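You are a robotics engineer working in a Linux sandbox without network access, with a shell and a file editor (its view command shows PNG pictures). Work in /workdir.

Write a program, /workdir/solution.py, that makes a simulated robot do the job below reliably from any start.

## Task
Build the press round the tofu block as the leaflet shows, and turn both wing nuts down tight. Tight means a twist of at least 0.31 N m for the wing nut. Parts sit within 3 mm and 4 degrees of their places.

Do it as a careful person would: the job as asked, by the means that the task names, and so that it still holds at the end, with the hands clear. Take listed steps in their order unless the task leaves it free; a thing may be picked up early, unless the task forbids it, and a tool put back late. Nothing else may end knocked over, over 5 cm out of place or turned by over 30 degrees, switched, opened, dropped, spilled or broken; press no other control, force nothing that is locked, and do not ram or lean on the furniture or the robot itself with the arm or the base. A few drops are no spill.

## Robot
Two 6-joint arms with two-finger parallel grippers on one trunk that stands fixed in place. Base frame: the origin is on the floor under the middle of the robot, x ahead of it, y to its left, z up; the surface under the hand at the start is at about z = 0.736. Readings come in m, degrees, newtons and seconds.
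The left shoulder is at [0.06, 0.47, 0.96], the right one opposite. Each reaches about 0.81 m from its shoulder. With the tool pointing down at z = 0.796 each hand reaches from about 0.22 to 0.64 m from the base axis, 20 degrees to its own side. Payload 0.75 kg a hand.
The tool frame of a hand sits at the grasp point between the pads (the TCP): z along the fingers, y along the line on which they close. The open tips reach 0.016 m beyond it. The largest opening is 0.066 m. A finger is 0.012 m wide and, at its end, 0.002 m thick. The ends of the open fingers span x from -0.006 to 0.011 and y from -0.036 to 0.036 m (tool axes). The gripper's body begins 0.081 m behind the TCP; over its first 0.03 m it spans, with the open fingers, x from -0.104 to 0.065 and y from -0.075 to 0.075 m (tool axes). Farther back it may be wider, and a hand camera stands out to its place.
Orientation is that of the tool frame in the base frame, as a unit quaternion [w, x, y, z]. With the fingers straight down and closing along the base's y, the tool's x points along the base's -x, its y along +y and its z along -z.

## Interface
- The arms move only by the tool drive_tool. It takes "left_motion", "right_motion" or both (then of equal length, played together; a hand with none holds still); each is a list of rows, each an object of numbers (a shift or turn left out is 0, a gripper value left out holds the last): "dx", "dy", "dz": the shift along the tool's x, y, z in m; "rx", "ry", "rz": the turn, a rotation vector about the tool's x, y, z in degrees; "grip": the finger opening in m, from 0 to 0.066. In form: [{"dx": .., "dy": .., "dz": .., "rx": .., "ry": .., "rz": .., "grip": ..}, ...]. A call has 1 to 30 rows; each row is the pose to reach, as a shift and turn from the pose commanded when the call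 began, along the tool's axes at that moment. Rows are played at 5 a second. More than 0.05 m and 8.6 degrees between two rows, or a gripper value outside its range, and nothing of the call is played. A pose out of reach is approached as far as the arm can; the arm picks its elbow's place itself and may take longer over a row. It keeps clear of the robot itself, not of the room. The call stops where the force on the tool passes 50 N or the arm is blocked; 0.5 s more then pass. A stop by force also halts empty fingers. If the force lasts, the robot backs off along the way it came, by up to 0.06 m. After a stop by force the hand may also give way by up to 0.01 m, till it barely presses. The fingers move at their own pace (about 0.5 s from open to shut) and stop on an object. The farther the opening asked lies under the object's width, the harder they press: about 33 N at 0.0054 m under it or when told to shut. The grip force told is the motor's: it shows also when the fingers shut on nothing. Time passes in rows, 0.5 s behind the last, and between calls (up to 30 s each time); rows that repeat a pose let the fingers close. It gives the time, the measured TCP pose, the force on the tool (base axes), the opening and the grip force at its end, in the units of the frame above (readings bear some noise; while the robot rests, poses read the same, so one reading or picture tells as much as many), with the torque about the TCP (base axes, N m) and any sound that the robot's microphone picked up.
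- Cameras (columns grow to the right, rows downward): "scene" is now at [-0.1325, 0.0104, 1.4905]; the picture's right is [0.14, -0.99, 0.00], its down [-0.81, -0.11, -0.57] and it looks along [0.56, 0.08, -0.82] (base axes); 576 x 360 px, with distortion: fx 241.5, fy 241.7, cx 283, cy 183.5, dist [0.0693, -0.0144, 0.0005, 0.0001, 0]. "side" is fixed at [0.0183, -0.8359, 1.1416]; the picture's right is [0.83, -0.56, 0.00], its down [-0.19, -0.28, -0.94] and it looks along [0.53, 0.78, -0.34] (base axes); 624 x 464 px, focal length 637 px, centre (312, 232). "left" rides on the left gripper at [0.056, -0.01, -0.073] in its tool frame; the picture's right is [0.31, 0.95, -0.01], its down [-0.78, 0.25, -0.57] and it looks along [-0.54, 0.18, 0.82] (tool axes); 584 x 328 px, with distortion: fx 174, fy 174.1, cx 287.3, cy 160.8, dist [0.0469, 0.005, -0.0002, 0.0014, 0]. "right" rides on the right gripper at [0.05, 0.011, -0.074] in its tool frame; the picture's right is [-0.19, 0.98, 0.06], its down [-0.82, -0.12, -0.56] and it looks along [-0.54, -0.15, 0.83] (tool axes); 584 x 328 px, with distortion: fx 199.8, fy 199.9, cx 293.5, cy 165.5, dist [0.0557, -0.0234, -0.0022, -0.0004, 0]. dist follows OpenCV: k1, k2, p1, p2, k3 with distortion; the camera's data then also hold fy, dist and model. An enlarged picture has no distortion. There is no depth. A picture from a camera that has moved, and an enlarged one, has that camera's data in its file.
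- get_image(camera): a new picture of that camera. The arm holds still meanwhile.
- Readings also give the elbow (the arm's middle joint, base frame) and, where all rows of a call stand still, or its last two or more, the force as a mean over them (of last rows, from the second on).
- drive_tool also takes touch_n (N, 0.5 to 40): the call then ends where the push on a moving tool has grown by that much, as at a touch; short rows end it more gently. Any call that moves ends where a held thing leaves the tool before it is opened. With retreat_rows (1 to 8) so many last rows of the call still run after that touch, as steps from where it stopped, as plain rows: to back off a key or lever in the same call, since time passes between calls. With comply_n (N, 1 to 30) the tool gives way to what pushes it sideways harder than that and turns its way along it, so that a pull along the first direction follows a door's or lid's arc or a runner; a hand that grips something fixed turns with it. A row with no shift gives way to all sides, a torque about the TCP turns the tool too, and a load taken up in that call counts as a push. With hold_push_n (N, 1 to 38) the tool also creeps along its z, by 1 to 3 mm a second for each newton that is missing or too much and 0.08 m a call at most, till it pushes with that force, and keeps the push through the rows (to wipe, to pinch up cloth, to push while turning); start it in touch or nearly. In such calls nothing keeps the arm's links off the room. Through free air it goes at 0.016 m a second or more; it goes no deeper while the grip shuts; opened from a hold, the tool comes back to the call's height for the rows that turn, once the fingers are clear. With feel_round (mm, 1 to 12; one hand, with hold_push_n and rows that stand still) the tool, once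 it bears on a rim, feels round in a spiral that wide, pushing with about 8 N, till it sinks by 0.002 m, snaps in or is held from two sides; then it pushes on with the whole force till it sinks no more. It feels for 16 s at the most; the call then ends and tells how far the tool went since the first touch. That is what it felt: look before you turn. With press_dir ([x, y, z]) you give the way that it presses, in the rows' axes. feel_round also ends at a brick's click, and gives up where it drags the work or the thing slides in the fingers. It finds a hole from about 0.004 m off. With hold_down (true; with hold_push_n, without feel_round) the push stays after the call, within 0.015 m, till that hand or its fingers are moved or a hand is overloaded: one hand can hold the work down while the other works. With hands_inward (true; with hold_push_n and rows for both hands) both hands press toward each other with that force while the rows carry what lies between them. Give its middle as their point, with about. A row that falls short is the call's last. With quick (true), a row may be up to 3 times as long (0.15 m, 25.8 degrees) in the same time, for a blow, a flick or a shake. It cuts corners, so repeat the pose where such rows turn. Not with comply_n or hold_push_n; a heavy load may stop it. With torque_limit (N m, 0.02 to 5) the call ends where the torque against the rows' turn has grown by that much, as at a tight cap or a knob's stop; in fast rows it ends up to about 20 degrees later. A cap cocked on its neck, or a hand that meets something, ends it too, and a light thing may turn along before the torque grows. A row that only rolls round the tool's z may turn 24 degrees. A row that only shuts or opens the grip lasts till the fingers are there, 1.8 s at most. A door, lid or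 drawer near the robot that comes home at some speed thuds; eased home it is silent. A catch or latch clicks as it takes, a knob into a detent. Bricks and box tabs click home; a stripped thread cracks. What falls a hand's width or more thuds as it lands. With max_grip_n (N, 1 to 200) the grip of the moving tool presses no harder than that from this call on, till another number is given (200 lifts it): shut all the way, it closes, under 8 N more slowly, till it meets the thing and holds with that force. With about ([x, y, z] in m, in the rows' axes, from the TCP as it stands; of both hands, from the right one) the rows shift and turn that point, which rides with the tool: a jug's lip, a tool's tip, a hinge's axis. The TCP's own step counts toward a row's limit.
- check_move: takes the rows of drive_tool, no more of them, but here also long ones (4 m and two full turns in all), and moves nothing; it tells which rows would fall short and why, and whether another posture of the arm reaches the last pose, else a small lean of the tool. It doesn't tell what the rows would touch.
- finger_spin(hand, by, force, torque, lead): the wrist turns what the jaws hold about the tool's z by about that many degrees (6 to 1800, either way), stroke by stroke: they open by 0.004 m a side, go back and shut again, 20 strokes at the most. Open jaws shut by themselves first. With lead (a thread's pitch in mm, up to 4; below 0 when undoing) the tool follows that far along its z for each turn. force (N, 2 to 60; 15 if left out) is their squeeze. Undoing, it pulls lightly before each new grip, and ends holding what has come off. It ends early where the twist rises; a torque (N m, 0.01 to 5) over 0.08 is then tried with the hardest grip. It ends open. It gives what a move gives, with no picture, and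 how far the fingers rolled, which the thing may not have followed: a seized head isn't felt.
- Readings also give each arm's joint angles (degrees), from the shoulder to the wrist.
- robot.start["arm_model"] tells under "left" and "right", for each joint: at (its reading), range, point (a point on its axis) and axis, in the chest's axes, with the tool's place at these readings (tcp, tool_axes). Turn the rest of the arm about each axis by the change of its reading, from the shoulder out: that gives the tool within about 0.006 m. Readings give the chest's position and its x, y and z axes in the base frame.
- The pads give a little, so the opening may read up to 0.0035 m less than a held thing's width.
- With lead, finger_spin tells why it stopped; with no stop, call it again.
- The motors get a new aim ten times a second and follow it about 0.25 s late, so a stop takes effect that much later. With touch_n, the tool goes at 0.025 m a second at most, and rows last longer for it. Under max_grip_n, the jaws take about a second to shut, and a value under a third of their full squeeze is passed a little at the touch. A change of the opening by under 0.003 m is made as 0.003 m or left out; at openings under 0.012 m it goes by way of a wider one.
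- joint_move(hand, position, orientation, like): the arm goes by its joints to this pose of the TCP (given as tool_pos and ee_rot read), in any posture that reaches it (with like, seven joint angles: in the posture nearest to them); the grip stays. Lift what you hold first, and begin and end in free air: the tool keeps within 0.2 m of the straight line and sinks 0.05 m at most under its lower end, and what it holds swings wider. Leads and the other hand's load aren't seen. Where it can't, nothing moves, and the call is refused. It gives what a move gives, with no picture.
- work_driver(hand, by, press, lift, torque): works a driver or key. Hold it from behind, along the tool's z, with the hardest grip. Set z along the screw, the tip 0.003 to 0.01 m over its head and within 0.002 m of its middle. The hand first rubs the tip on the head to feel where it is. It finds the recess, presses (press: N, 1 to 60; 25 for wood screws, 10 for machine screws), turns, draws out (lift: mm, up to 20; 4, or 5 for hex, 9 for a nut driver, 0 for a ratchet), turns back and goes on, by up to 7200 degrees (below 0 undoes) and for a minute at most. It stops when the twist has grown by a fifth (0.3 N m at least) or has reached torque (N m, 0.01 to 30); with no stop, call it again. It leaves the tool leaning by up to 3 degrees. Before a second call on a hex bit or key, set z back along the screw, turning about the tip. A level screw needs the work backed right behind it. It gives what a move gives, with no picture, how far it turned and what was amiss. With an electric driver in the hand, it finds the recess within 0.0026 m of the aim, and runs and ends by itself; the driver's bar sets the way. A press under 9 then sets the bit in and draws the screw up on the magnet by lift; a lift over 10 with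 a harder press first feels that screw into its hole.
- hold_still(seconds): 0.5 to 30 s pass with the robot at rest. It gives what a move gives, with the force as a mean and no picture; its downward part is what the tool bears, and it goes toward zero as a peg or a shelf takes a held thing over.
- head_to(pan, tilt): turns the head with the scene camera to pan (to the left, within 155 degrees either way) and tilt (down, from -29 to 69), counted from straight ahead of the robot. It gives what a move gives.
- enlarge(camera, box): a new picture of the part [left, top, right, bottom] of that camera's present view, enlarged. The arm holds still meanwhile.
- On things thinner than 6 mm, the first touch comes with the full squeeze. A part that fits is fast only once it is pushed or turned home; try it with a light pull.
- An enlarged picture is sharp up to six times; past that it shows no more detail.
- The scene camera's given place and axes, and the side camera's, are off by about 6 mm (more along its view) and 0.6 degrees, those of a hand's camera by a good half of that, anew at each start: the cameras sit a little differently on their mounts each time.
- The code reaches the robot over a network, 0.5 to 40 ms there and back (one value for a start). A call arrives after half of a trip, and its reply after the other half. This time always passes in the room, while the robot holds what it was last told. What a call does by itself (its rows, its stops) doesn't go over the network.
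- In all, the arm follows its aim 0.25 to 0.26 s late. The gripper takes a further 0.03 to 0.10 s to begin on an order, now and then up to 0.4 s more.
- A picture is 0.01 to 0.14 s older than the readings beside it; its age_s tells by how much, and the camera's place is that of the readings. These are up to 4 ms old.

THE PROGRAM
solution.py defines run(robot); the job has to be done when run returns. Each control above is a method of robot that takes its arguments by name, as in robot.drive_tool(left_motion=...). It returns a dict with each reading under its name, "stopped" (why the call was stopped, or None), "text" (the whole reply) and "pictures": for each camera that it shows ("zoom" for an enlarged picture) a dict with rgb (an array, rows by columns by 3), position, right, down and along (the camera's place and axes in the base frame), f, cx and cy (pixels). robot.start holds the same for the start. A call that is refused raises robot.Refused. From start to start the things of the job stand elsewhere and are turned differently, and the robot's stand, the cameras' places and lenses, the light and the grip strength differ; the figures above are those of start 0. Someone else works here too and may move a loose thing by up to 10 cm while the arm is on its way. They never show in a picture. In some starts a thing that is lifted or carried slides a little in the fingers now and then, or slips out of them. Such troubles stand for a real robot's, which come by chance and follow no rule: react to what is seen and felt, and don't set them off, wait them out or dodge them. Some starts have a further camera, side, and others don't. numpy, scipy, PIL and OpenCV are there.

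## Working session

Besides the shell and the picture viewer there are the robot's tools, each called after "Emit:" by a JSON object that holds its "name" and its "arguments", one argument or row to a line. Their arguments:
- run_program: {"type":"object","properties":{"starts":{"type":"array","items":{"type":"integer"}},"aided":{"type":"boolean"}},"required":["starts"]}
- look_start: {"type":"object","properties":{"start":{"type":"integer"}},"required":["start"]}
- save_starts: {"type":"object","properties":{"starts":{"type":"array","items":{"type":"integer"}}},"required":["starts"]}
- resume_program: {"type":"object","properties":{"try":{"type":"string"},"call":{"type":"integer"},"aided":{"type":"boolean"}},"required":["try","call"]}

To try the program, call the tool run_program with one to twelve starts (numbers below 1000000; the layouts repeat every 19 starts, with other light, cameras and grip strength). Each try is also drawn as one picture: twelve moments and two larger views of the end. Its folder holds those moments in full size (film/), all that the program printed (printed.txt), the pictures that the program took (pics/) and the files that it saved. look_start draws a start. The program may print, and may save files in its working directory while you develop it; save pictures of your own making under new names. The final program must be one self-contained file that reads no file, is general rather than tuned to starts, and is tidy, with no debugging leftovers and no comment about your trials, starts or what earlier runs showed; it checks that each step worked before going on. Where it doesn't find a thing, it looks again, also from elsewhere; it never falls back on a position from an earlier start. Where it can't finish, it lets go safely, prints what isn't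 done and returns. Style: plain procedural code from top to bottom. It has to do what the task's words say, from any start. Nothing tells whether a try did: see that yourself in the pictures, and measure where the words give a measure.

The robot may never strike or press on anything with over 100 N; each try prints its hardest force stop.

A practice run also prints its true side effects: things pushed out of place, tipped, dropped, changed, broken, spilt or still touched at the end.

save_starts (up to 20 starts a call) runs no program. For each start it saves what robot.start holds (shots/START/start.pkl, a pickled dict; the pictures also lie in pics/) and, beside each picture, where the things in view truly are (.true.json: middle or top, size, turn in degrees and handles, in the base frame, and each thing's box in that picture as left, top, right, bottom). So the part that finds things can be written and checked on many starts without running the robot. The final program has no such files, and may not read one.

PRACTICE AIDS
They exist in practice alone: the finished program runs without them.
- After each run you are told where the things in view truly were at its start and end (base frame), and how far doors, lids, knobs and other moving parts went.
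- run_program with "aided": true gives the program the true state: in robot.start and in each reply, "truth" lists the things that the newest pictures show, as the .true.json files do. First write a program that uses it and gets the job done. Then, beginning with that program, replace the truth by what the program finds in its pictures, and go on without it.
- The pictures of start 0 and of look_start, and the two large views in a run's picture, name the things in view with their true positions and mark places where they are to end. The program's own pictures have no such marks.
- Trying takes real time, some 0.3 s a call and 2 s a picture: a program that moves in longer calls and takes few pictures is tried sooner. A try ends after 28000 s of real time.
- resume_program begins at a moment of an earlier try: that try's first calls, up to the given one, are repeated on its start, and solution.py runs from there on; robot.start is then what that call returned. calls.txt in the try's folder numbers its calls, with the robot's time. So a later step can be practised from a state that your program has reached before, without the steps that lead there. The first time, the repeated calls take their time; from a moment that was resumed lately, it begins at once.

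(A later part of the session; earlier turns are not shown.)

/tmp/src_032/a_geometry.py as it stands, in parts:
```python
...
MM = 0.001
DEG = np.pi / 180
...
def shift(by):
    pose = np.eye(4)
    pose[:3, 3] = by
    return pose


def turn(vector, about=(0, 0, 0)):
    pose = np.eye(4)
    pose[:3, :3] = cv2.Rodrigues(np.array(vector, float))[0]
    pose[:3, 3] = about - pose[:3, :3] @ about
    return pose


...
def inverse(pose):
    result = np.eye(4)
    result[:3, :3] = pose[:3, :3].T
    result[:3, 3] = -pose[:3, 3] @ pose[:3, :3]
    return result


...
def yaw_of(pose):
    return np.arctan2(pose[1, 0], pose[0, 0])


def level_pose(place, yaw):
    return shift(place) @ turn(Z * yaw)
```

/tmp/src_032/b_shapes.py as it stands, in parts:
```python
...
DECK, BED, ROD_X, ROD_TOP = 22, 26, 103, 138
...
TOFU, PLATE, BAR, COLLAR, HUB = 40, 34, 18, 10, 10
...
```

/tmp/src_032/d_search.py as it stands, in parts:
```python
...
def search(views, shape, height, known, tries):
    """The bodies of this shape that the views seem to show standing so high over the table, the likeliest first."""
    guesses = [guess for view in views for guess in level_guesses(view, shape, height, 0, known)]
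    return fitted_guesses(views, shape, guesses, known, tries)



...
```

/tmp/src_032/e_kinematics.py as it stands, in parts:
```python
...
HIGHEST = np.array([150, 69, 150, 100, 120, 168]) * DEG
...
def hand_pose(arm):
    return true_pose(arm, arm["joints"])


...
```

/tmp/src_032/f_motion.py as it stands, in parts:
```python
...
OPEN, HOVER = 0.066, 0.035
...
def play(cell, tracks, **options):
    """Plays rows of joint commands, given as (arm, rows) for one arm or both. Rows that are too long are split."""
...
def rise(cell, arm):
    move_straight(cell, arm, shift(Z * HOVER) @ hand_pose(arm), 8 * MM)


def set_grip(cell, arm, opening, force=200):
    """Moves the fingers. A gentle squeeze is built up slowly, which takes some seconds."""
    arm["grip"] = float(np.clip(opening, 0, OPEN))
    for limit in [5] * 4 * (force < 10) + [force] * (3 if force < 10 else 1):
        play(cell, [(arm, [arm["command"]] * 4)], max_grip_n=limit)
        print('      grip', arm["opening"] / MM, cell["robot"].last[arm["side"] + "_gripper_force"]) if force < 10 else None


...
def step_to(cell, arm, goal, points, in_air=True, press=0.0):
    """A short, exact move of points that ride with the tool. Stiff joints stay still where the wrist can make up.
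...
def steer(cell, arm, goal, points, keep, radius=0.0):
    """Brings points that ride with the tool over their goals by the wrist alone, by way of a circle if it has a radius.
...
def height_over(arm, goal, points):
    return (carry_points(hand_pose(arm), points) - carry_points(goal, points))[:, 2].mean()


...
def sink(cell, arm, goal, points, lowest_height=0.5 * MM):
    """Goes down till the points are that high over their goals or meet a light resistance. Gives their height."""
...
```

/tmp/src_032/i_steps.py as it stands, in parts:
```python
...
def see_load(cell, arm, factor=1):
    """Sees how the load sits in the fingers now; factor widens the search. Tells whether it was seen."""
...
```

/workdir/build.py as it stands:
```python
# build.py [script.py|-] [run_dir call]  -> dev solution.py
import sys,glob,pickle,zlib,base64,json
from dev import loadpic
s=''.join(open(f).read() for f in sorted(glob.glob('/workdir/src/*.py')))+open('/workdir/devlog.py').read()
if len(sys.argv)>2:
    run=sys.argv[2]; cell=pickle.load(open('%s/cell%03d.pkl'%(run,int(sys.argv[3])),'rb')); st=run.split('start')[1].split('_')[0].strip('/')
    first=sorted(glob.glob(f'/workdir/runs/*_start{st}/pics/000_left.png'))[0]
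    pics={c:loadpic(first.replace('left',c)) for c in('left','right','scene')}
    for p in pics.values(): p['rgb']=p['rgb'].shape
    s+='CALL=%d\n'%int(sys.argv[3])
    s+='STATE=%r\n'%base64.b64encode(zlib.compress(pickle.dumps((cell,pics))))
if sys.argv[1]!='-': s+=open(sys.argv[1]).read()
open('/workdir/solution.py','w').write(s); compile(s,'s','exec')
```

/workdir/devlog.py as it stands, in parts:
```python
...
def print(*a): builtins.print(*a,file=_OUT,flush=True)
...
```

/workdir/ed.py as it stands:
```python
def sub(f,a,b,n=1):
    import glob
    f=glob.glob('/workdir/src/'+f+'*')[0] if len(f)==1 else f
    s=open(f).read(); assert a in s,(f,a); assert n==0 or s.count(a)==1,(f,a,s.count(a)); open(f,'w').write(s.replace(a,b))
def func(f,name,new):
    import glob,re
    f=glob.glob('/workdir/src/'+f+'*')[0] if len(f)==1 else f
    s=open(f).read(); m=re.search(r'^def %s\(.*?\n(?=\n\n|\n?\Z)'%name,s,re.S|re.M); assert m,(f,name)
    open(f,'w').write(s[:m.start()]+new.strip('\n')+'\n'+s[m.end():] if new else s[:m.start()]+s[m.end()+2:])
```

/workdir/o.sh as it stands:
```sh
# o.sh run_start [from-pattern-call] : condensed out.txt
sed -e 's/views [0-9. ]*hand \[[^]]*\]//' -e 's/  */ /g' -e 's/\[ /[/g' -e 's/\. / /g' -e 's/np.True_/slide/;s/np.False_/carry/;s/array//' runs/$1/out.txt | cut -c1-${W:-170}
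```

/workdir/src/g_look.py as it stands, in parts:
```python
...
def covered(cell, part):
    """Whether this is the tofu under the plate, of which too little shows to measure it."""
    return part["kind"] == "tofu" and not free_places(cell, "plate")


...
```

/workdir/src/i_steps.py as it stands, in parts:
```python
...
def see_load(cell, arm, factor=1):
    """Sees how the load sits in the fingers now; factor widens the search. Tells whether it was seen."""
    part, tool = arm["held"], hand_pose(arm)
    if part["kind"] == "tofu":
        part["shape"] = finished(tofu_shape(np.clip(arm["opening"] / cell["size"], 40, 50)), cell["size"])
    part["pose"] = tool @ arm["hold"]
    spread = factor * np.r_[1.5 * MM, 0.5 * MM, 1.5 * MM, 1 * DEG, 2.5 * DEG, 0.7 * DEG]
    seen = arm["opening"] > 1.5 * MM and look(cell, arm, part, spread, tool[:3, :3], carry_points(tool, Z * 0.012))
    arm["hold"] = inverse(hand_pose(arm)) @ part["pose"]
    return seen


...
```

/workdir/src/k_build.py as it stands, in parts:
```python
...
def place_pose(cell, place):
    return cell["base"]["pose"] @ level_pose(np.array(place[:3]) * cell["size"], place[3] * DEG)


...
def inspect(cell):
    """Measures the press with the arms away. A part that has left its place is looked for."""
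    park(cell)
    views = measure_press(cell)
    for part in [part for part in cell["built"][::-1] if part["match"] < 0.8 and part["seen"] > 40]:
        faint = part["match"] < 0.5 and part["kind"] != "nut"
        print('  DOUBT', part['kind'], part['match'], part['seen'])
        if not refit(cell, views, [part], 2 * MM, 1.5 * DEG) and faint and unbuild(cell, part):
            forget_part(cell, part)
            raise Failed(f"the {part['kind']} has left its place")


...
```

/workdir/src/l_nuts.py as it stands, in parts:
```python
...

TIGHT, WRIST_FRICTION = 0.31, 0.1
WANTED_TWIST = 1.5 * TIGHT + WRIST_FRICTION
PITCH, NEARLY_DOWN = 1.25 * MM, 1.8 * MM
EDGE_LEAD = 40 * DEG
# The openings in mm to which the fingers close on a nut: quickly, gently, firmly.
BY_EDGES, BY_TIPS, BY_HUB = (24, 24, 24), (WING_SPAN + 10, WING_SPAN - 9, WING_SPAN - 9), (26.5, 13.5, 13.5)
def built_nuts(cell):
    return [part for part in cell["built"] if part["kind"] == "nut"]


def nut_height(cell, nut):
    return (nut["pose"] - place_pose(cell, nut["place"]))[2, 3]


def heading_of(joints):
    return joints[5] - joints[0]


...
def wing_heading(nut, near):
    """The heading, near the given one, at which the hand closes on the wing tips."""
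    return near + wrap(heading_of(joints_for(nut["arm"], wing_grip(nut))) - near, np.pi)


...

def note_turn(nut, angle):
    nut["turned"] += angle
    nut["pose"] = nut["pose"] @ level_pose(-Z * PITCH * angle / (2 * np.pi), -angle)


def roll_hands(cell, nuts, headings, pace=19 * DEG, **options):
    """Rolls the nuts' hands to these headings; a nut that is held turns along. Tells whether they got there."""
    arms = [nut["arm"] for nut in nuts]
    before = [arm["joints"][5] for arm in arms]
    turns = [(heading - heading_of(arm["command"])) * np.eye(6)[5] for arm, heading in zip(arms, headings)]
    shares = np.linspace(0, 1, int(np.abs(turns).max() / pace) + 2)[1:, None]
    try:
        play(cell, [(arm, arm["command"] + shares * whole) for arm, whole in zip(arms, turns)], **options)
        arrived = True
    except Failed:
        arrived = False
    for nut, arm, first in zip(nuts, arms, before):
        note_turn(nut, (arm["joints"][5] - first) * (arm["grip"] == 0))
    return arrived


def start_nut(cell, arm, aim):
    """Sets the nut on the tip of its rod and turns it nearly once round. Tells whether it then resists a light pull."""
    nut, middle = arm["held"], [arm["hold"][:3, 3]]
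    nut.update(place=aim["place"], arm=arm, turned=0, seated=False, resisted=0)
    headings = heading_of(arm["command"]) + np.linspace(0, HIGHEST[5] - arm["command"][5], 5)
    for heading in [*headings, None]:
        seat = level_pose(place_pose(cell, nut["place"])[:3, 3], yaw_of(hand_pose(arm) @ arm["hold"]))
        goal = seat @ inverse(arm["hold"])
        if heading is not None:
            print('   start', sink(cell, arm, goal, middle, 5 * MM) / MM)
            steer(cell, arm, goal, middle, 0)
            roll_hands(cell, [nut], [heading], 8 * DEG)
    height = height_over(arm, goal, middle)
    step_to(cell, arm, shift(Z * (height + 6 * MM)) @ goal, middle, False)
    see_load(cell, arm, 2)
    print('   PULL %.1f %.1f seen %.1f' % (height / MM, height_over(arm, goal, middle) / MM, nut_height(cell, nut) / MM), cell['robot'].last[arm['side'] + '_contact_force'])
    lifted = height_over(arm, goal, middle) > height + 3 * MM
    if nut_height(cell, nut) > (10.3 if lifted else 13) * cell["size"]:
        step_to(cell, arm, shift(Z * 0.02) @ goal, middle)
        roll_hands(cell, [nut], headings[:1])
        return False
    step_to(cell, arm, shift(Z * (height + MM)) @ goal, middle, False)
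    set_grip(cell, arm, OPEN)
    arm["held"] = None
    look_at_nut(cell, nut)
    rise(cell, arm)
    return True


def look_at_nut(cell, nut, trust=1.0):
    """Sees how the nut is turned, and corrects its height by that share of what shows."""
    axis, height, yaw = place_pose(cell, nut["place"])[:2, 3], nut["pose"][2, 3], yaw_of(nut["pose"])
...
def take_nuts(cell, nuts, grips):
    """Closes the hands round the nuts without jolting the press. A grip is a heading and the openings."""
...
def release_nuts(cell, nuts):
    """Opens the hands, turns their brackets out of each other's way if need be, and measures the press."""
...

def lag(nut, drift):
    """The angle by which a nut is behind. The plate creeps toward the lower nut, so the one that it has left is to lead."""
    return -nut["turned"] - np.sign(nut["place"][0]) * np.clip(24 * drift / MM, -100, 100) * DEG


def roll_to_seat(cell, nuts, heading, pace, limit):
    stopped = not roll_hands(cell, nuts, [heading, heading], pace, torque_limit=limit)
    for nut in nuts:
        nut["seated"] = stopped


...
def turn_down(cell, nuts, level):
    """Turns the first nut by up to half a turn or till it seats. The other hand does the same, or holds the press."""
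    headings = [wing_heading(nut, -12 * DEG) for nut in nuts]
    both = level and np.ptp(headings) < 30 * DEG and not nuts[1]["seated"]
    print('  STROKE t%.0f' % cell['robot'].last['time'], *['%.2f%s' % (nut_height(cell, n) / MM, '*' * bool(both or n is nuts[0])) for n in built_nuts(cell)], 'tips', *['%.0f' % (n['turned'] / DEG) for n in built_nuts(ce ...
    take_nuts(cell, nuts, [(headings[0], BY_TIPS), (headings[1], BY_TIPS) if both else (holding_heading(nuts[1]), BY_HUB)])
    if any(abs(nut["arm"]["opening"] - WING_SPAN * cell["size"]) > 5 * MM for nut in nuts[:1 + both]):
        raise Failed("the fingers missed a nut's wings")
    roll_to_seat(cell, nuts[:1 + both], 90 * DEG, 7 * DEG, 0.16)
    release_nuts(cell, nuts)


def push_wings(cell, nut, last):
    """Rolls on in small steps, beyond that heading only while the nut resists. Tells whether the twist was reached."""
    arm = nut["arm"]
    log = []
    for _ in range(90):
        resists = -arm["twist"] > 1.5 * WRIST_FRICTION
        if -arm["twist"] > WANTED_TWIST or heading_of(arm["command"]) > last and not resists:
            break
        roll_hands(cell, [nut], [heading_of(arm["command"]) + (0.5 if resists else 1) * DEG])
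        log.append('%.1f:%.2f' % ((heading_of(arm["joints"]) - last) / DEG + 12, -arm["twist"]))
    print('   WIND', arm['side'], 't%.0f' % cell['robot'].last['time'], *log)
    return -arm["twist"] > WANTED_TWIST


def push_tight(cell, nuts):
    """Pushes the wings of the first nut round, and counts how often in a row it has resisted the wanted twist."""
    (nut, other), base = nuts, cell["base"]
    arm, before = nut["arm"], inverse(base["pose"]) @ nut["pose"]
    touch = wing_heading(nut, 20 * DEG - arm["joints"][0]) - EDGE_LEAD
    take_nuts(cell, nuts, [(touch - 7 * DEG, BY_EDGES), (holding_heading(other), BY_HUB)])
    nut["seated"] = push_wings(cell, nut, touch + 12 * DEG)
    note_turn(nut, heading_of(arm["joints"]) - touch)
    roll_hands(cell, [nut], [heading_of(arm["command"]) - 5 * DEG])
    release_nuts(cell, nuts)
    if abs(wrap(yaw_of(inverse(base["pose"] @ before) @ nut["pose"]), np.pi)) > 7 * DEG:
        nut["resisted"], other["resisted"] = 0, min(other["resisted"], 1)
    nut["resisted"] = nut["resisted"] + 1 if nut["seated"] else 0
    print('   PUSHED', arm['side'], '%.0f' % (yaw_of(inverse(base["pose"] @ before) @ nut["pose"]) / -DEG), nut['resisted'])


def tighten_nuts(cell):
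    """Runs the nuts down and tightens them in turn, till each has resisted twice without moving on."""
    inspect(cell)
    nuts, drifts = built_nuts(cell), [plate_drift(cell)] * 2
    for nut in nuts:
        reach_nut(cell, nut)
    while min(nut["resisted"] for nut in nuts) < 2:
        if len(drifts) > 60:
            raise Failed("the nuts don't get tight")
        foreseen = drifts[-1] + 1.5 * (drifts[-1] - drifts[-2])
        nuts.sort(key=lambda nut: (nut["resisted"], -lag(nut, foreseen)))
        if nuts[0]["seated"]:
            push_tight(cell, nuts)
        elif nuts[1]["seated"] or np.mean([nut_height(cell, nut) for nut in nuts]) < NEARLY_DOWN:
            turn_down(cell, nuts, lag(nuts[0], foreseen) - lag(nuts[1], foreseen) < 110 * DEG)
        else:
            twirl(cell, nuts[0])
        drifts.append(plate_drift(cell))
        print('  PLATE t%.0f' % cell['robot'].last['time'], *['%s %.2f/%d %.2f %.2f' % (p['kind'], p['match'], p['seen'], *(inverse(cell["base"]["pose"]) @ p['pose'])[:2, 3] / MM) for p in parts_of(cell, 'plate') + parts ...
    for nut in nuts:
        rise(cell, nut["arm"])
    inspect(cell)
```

View /tmp/m.png

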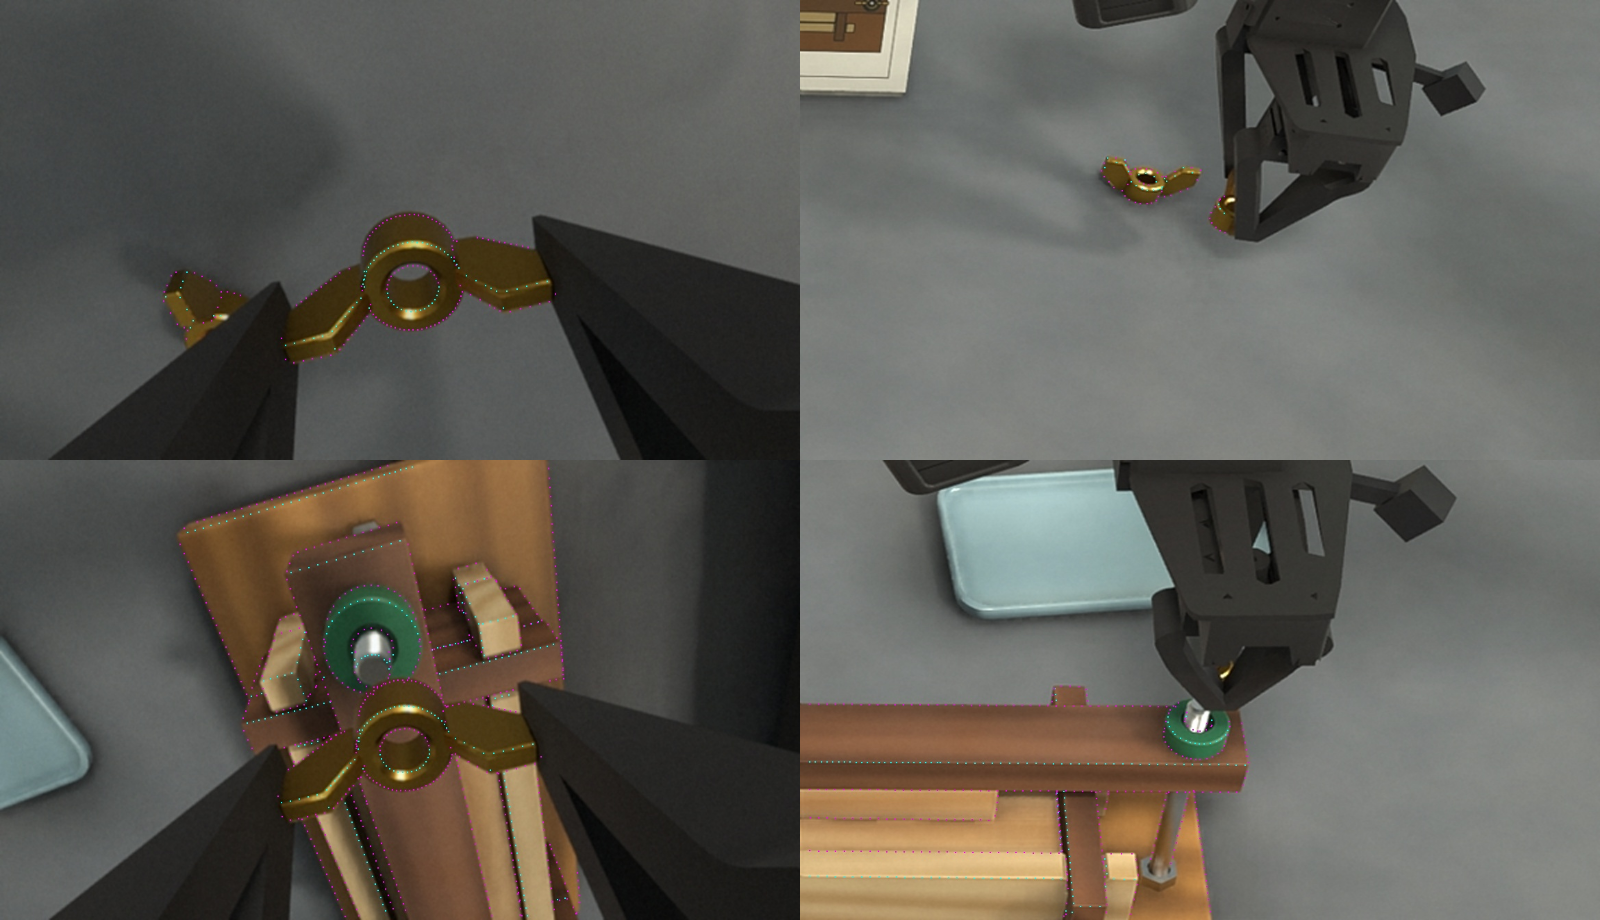

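```bash
cd /workdir && cat > /tmp/e.py <<'E'
from ed import *
sub('i','''    """Sees how the load sits in the fingers now; factor widens the search. Tells whether it was seen."""
''','''    """Sees how the load sits in the fingers now; factor widens the search. Tells whether it was seen.

    How far off a small part is hardly shows, so it is taken to slide mainly along the fingers.
    """
''')
sub('i','''    spread = factor * np.r_[1.5 * MM, 0.5 * MM, 1.5 * MM, 1 * DEG, 2.5 * DEG, 0.7 * DEG]
''','''    sideways = 1.5 * MM if part["shape"]["span"] > 0.03 else 0.25 * MM * factor
    spread = factor * np.r_[sideways, 0.5 * MM, 1.5 * MM, 1 * DEG, 2.5 * DEG, 0.7 * DEG]
''')
func('l','roll_hands','''
def roll_hands(cell, nuts, headings, pace=19 * DEG, **options):
    """Rolls the nuts' hands to these headings. Tells whether they got there."""
    arms = [nut["arm"] for nut in nuts]
    turns = [(heading - heading_of(arm["command"])) * np.eye(6)[5] for arm, heading in zip(arms, headings)]
    shares = np.linspace(0, 1, int(np.abs(turns).max() / pace) + 2)[1:, None]
    try:
        play(cell, [(arm, arm["command"] + shares * whole) for arm, whole in zip(arms, turns)], **options)
    except Failed:
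        return False
    return True
''')
func('l','note_turn','''
def note_turn(nut, heading):
    """Notes that the nut has turned with its hand from that heading on."""
    angle = heading_of(nut["arm"]["joints"]) - heading
    nut["turned"] += angle
    nut["pose"] = nut["pose"] @ level_pose(-Z * PITCH * angle / (2 * np.pi), -angle)
''')
func('l','start_nut','''
def start_nut(cell, arm, aim):
    """Sets the nut on the tip of its rod and turns it as far as the wrist goes. Tells whether it resists a light pull."""
    nut, middle = arm["held"], [arm["hold"][:3, 3]]
    nut.update(place=aim["place"], arm=arm, turned=0, starts=[], seated=False, resisted=0)
    headings = heading_of(arm["command"]) + np.linspace(0, HIGHEST[5] - arm["command"][5], 6)
    for heading in [*headings, None]:
        seat = level_pose(place_pose(cell, nut["place"])[:3, 3], yaw_of(hand_pose(arm) @ arm["hold"]))
        goal = seat @ inverse(arm["hold"])
        if heading is not None:
            height = sink(cell, arm, goal, middle, 5 * MM)
            print('   start', height / MM)
            steer(cell, arm, goal, middle, 0, 1.2 * MM * (height > (ROD_TIP - 0.5) * cell["size"]))
            roll_hands(cell, [nut], [heading], 8 * DEG)
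    note_turn(nut, headings[0])
    rest = hand_pose(arm)
    step_to(cell, arm, shift(Z * 6 * MM) @ rest, middle, False)
    see_load(cell, arm, 2)
    print('   PULL %.1f %.1f seen %.1f' % (height_over(arm, goal, middle) / MM, height_over(arm, rest, middle) / MM, nut_height(cell, nut) / MM), cell['robot'].last[arm['side'] + '_contact_force'])
    lifted = height_over(arm, rest, middle) > 3 * MM
    if nut_height(cell, nut) > (ROD_TIP + (0.3 if lifted else 3)) * cell["size"]:
        step_to(cell, arm, shift(Z * 0.02) @ goal, middle)
        roll_hands(cell, [nut], headings[:1])
        return False
    step_to(cell, arm, shift(Z * MM) @ rest, middle, False)
    set_grip(cell, arm, OPEN)
    arm["held"] = None
    look_at_nut(cell, nut)
    rise(cell, arm)
    return True
''')
sub('l','''TIGHT, WRIST_FRICTION = 0.31, 0.1
WANTED_TWIST = 1.5 * TIGHT + WRIST_FRICTION
PITCH, NEARLY_DOWN = 1.25 * MM, 1.8 * MM
''','''TIGHT, FRICTION = 0.31, 0.55
WANTED_TWIST, IDLE_TWIST, TWIST_PER_ANGLE = TIGHT + FRICTION, 0.17, 0.41 / DEG
PITCH, NEARLY_DOWN, ROD_TIP = 1.25 * MM, 1.8 * MM, 10
''')
func('l','lag','''
def lag(nut, drift):
    """The angle by which a nut is behind, by its turns and by the height at which it seems to have started.

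    The plate creeps toward the lower nut, so the one that it has left is to lead.
    """
    late = np.pi * np.mean(nut["starts"] or [0]) / PITCH
    return late - nut["turned"] - np.sign(nut["place"][0]) * np.clip(24 * drift / MM, -100, 100) * DEG
''')
func('l','twirl','''
def twirl(cell, nuts):
    """Pushes the first nut, which runs free, round by up to half a turn."""
    touch = wing_heading(nuts[0], EDGE_LEAD) - EDGE_LEAD
    print('  STROKE t%.0f' % cell['robot'].last['time'], *['%.2f%s' % (nut_height(cell, n) / MM, '*' * (n is nuts[0])) for n in built_nuts(cell)], 'twirl', *['%.0f' % (n['turned'] / DEG) for n in built_nuts(cell)])
    take_nuts(cell, nuts[:1], [(touch - 22 * DEG, BY_EDGES)])
    roll_to_seat(cell, nuts[:1], [touch], 108 * DEG, 10 * DEG, 0.3)
    release_nuts(cell, nuts[:1])
    for nut in nuts:
        nut["starts"].append(nut_height(cell, nut) + PITCH * nut["turned"] / (2 * np.pi))
''')
func('l','roll_to_seat','''
def roll_to_seat(cell, nuts, firsts, last, pace, limit):
    """Turns the nuts from their first headings to the last, or till the twist has grown by that limit."""
    stopped = not roll_hands(cell, nuts, [last, last], pace, torque_limit=limit)
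    for nut, first in zip(nuts, firsts):
        nut["seated"] = stopped
        note_turn(nut, first)
''')
sub('l','roll_to_seat(cell, nuts[:1 + both], 90 * DEG, 7 * DEG, 0.16)','roll_to_seat(cell, nuts[:1 + both], headings, 90 * DEG, 7 * DEG, 0.16)')
sub('l','twirl(cell, nuts[0])','twirl(cell, nuts)')
func('l','push_wings','''
def push_wings(cell, nut, last):
    """Rolls on in small steps till the wanted twist or that heading is reached. Gives the twist near the end."""
    arm, twists = nut["arm"], [0]
    log = []
    while twists[-1] < WANTED_TWIST and heading_of(arm["command"]) < last and len(twists) < 90:
        step = np.clip((WANTED_TWIST - twists[-1]) / TWIST_PER_ANGLE, 0.5 * DEG, 2 * DEG)
        roll_hands(cell, [nut], [heading_of(arm["command"]) + step])
        twists.append(-arm["twist"])
        log.append('%.1f:%.2f' % ((heading_of(arm["joints"]) - last) / DEG + 45, -arm["twist"]))
    print('   WIND', arm['side'], 't%.0f' % cell['robot'].last['time'], *log)
    return max(twists[-4:])
''')
sub('l','''    nut["seated"] = push_wings(cell, nut, touch + 12 * DEG)
    note_turn(nut, heading_of(arm["joints"]) - touch)
''','''    reached = push_wings(cell, nut, touch + 45 * DEG)
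    nut["seated"] = reached > IDLE_TWIST
    note_turn(nut, touch)
''')
sub('l','''+ 1 if nut["seated"] else 0''','''+ 1 if reached >= WANTED_TWIST else 0''')
sub('k','''if part["match"] < 0.8 and part["seen"] > 40]:''','''if part["match"] < 0.8 and part["seen"] > 40
                 and not covered(cell, part)]:''')
E
PYTHONPATH=$PYTHONPATH:/workdir python /tmp/e.py; grep -n "138\|ROD_" src/b_shapes.py | head; sed -n '/^def fit(/,/^def /p' src/c_vision.py; sed -n '/^def freedom(/,/^def fit/p' src/c_vision.py | head -40; cat s.py
```

```text
8:DECK, BED, ROD_X, ROD_TOP = 22, 26, 103, 138
163:        x = side * ROD_X
164:        add_round(shapes["base"], x, 3.8, DECK + 6, ROD_TOP, ANY)
165:        add_circle(shapes["base"], (x, 0, ROD_TOP), 3.8, Z, 1, 1.0, ANY, 0.5)
def fit(views, bodies, freedoms, others=(), rounds=3, guess=True):
    """Moves what is free till the bodies' edges lie on the pictures' edges. others only hide things.

    Each body gets "seen" (its samples in sight) and "match" (the share of them that found their edge); each freedom
    gets "doubt", the covariance that is left.
    """
    random = np.random.default_rng(0)
    size = sum(len(free["amount"]) for free in freedoms)
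    doubt = np.eye(size)
    for body in bodies:
        body.update(seen=0, match=0.0)
    for view in views:
        view["match"] = 0.0
    for free in freedoms:
        free["doubt"] = free["basis"] @ free["basis"].T
    for lap in range(rounds):
        columns = []
        for number, view in enumerate(views):
            samples = visible_samples(view, bodies, list(others) + view.get("hiding", []), 9 if lap == 0 else 6)
            if len(samples["body"]) < 3:
                continue
            rates = sample_rates(view, bodies, samples, freedoms)
            spread = np.sqrt(((rates @ doubt) * rates).sum(1))
            places, quality = edge_candidates(view, samples, np.minimum(3 * spread + (5 if lap == 1 else 3), 70))
            _, line, counts = np.unique(samples["line"], return_inverse=True, return_counts=True)
            bias = 0.15 ** 2 + (np.where(samples["crease"], 0.2, 0.1) * samples["density"]) ** 2
            weight = samples["trust"] * np.where(samples["crease"], 0.4, 1) / (0.3 ** 2 + counts[line] * bias)
            columns.append((rates, places, quality, weight, spread, samples["body"], np.full(len(weight), number),
                            samples["trust"] * np.where(samples["behind"] == samples["paint"], 0.3, 1)))
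        if not columns:
            return
        rates, places, quality, weight, spread, owner, source, worth = (np.concatenate(c) for c in zip(*columns))
        amount = np.concatenate([free["amount"] for free in freedoms])
        starts = np.zeros((1, size))
        blurs = [2.0, 1.4, 1.0, 0.8, 0.8] if lap < rounds - 1 else [1.0, 0.8, 0.8, 0.8]
        wide = np.percentile(spread, 85)
        if guess and lap == 0 and wide > 1.5:
            blur = float(np.clip(0.3 * wide, 2, 7))
            some = random.permutation(len(weight))[:300]
            guesses = random.normal(size=(3000 if wide > 5 else 400, size))
            guesses *= random.uniform(0.2, 1.3, (len(guesses), 1))
            misses = ((places[some] - (guesses @ rates[some].T)[..., None]) / blur).astype(np.float32)
            scores = (quality[some].astype(np.float32) / (1 + misses ** 2)).max(2) @ np.sqrt(weight[some])
            starts = np.r_[starts, guesses[np.argsort(-scores)[:24 if wide > 5 else 8]]]
            blurs = np.geomspace(blur * 1.2, 1.2, 9)
        step, doubt = match_edges(rates, places, quality, weight, amount, starts, blurs)
        first = 0
        for free in freedoms:
            own = slice(first, first + len(free["amount"]))
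            first = own.stop
            motion = twist(free["basis"] @ step[own], free["about"])
            free["amount"] = free["amount"] + step[own]
            free["doubt"] = free["basis"] @ doubt[own, own] @ free["basis"].T
            free["about"] = carry_points(motion, free["about"])
            for member in free["members"]:
                member["pose"] = motion @ member["pose"]
    hits = ramp((quality * np.exp(-0.5 * ((places - (rates @ step)[:, None]) / 1.3) ** 2)).max(1), 0.05, 0.4)
    for number, body in enumerate(bodies):
        own = owner == number
        body.update(seen=int(own.sum()), match=float(hits[own] @ worth[own] / (worth[own].sum() + 1e-9)))
    for number, view in enumerate(views):
        own = source == number
        view["match"] = float(hits[own] @ worth[own] / (worth[own].sum() + 1e-9))


def freedom(members, about, spread, axes=np.eye(3)):
    """Bodies and views that may move together. spread: the likely shifts and turns along axes, or a covariance."""
    spread = np.array(spread, float)
    if spread.ndim == 2:
        basis = np.linalg.cholesky(spread + 1e-12 * np.eye(6))
    else:
        basis = (np.kron(np.eye(2), axes) * spread)[:, spread > 0]
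    return dict(members=members, about=np.array(about), basis=basis, amount=np.zeros(basis.shape[1]))


def sliding(body, far, angle):
    return freedom([body], body["pose"][:3, 3], [far, far, 0, 0, 0, angle])


def among(thing, things):
    return any(thing is other for other in things)


def sample_rates(view, bodies, samples, freedoms):
    """How far each sample moves along its normal, in pixels, with each way in which things may move."""
    local = carry_points(inverse(view["pose"]), samples["point"])
    normal = samples["normal"]
    pull = np.c_[normal, -(normal * local[:, :2]).sum(1) / local[:, 2]] * (view["f"] / local[:, 2:])
    pull = pull @ view["pose"][:3, :3].T
    blocks = []
    for free in freedoms:
        moves = np.array([among(body, free["members"]) for body in bodies], float) - among(view, free["members"])
        rates = np.c_[pull, np.cross(samples["point"] - free["about"], pull)] @ free["basis"]
        blocks.append(rates * moves[samples["body"], None])
    return np.concatenate(blocks, 1)


def match_edges(rates, places, quality, weight, amount, starts, blurs):
    """Improves several guesses at once while the pull of the edges is narrowed; gives the best and its doubt."""
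    rates, places, quality = (v.astype(np.float32) for v in (rates, places, quality))
    size = len(amount)
    steps = starts
    for blur in blurs:
        misses = places - (steps.astype(np.float32) @ rates.T)[..., None]
        likely = quality * np.exp(-0.5 * np.minimum((misses / blur) ** 2, 40))
T0=time.time(); _do_step=do_step; _run=run
def do_step(cell,*a):
    if time.time()-T0>5400: raise RuntimeError("dev time")
    _do_step(cell,*a); save(cell)
def run(robot):
    import traceback
    ROB[0]=Log(robot)
    try: _run(ROB[0]); truth(CELL[0],say)
    except Exception as e: print(traceback.format_exc()); say('EXC',repr(e)[:200])
    T=[l for l in open('out.txt') if l.startswith(('Trouble','Not done','The press'))]
    say('built',len(CELL[0]['built']),'real %.0f'%(time.time()-T0),*[l.strip()[:70] for l in T[-7:]])
```

```bash
cd /workdir && cat > /tmp/e.py <<'E'
from ed import *
sub('l','''PITCH, NEARLY_DOWN, ROD_TIP = 1.25 * MM, 1.8 * MM, 10
''','''PITCH, NEARLY_DOWN = 1.25 * MM, 1.8 * MM
ROD_TIP = ROD_TOP - (BED + TOFU + PLATE + BAR + COLLAR)
''')
E
PYTHONPATH=$PYTHONPATH:/workdir python /tmp/e.py; grep -H "^Trouble" runs/034*/out.txt | cut -c6-120; for s in 58 96; do n=$(grep -n "sits badly" runs/034_start$s/out.txt | head -1 | cut -d: -f1); echo == $s; W=130 ./o.sh 034_start$s | sed -n "$((n-14)),$((n+2))p" | grep -v -E "centre|sink"; done;  n=$(grep -n "Trouble: the collar" runs/034_start102/out.txt | head -1 | cut -d: -f1); W=130 ./o.sh 034_start102 | sed -n "$((n-125)),$((n+2))p" | grep -v -E "centre|sink"
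```

```text
034_start101/out.txt:Trouble: stopped in row 9 (right hand): the held thing left the tool; the commanded pose is no
034_start101/out.txt:Trouble: the collar is not where it was.
034_start102/out.txt:Trouble: the collar does not go into its place.
034_start117/out.txt:Trouble: the narrow end is not where it was.
034_start118/out.txt:Trouble: the wide end does not go into its place.
034_start118/out.txt:Trouble: the nuts don't get tight.
034_start58/out.txt:Trouble: the narrow end sits badly in the fingers.
034_start95/out.txt:Trouble: stopped in row 6 (left hand): the held thing left the tool; the commanded pose is now 
034_start96/out.txt:Trouble: the narrow side sits badly in the fingers.
034_start96/out.txt:Trouble: the bar is not where it was.
034_start97/out.txt:Trouble: the bar has been moved.
034_start97/out.txt:Trouble: the fingers missed a nut's wings.
== 58
 [472] look narrow end m 0.97/151 moved [-0.6 0.1 0 0 0 -0.1]
 pick miss [1 0.5 3.8 -0.3 -0.1 0.1] opening 11.799999999999999 of 12.939732161737684
 [487] look narrow end m 0.97/116 moved [0.1 0.4 0.6 0.4 -0.6 0.3]
Trouble: the narrow end sits badly in the fingers.
 [491] look narrow end m 0.98/117 moved [0 0.1 0.7 -0.1 -0.2 0.1]
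 spot 0.6673359738201281 True [530 -350 0.] [11.1 0 0 ]
== 96
 TRUE yaw -90.0 t 0.1
 checkpoint 118
 INSPECT t 0.91 [-0.5 0.1 0.4]
PLAN narrow side 0.8 left at [86 -0 14.] tilt 0 lean 12 w12 o20 
 [124] look narrow side m 0.99/256 moved [-0.2 -0 0 0 0 0.1]
 pick miss [0.8 -0.1 1.3 0.1 -0.4 0.1] opening 11.4 of 12.179193537874037
 [135] look narrow side m 0.98/221 moved [2.6 0.8 0.9 0.9 3.7 -0 ]
Trouble: the narrow side sits badly in the fingers.
 [139] look narrow side m 0.98/221 moved [-0.1 -0.1 0.5 0.1 -0.1 0 ]
 spot 0.33601206602055195 True [555 250 0.] [78.8 0 0 ]
PLAN collar 0.0 left at [0 0 4.] tilt -0 lean 0 w22 o48 
 [667] look collar m 0.97/161 moved [-0.1 0.1 0 0 0 -1.6]
 pick miss [-0.6 0.8 1 -0.1 -0.2 -0.1] opening 21.1 of 21.76001250650844
 [677] look collar m 0.97/141 moved [0.1 -0.5 -0.1 -0.4 -2 0 ]
 aim (103, 0, 118, 0) 0.0
 [681] look collar m 0.86/132 moved [-0 0 -0 0.4 -0.6 -0 ]
 [681] look collar m 0.86/129 moved [-0.1 0 0 0.7 -2.4 -0.1]
 [686] look collar m 0.90/129 moved [-0 -0.1 -0.1 0.8 -0.6 -0 ]
 opened 46.6
 [705] look collar m 0.85/161 moved [0.2 0.5 -1.8 0.2 -2.4 0 ]
 [705] look collar m 0.84/162 moved [0.2 0.5 -1.8 1.2 -3.7 -1 ]
 PLACED collar [0.7 -0.1 0.3 0.6 -1.7 -0.1]
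 TRUE yaw -91.0 t 1.0 ns 0.4 ns 0.7 we 0.7 we 0.5 ws 0.7 ws 1.0 ne 0.9 ne 1.2 p 1.2 b 1.1 c 1.2
 checkpoint 706
 INSPECT t 0.00 [0.7 0 -0.1] ns 0.92 [-0.4 0.1 0.1] ns 0.94 [-0.2 -0.4 0.5] wd 0.93 [0.6 -1 -0.7] wd 0.96 [-0.6 0.1 -0.3] wd 0.00 
PLAN collar 0.5 left at [0 0 6.] tilt 30 lean 16 w22 o48 
 [713] look collar m 0.92/214 moved [0.1 0.1 0 0 0 -0.8]
 pick miss [-0.2 0.5 0.1 0.2 0.4 -0.1] opening 20.099999999999998 of 21.76001250650844
 [723] look collar m 0.89/147 moved [0.4 1 -0.2 0 -0.2 -0 ]
 aim (-103, 0, 118, 0) 0.05058986935591571
 [728] look collar m 0.89/148 moved [0.1 -0 -0 0.2 0.2 -0 ]
 [732] look collar m 0.88/149 moved [0 -0 -0 0 0 -0.]
 [732] look collar m 0.87/149 moved [0 -0 -0 -0 0 -0.]
 rub [0.1 0.6 22.2 0.2 -0.3 -0.1]
 rub [0.6 0.1 22.6 0.1 -0.5 -0.1]
 rub [0.1 0.7 18.9 0.4 -0.2 0.1]
 rub [0.9 -2.1 20.4 -0.3 -0.5 -0 ]
 rub [0.4 -0.8 20.2 -0.2 0 0.6]
 rub [0.9 -0.8 15.5 0 -0.2 0.3]
 rub [0.6 -1.1 15 0.2 -0.4 0.1]
 rub [0.5 0.5 14.5 0.6 -0.3 -0.1]
 [768] look collar m 0.88/148 moved [0.1 -0.1 -0 -0.2 0.1 -0.1]
 [772] look collar m 0.87/149 moved [-0 0 -0 -0 -0 0.]
 [772] look collar m 0.66/144 moved [2.5 -3.4 -2.6 4.5 1.2 0.3]
 rub [0.5 -1.7 21.9 -0.6 -0.1 0.1]
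 rub [0.6 -2 25.3 -0.9 -0.5 0 ]
 rub [0.1 -0.1 26.9 -0.7 -0.3 0.1]
 rub [1 -0.9 24.9 -0.7 -0.6 0 ]
 rub [1.5 -2.2 30.7 -0.5 -0.3 0.2]
 rub [0.6 -1.8 30.8 -0.5 -0.3 -0 ]
 rub [0.3 -0.9 24.7 0.2 0.1 0.1]
 rub [1 -1.9 21.5 0 0.1 0.1]
Trouble: the collar does not go into its place.
 [820] look collar m 0.69/146 moved [2.1 -2.8 -2.4 5.8 1.3 0.6]
 [820] look collar m 0.46/147 moved [13.9 -19.1 -14.8 14.5 9.4 -0.5]
```

```bash
cd /workdir && python build.py s.py && python lint.py solution.py
```

```text
UNDEFINED STATE in new_cell
UNUSED begin
```

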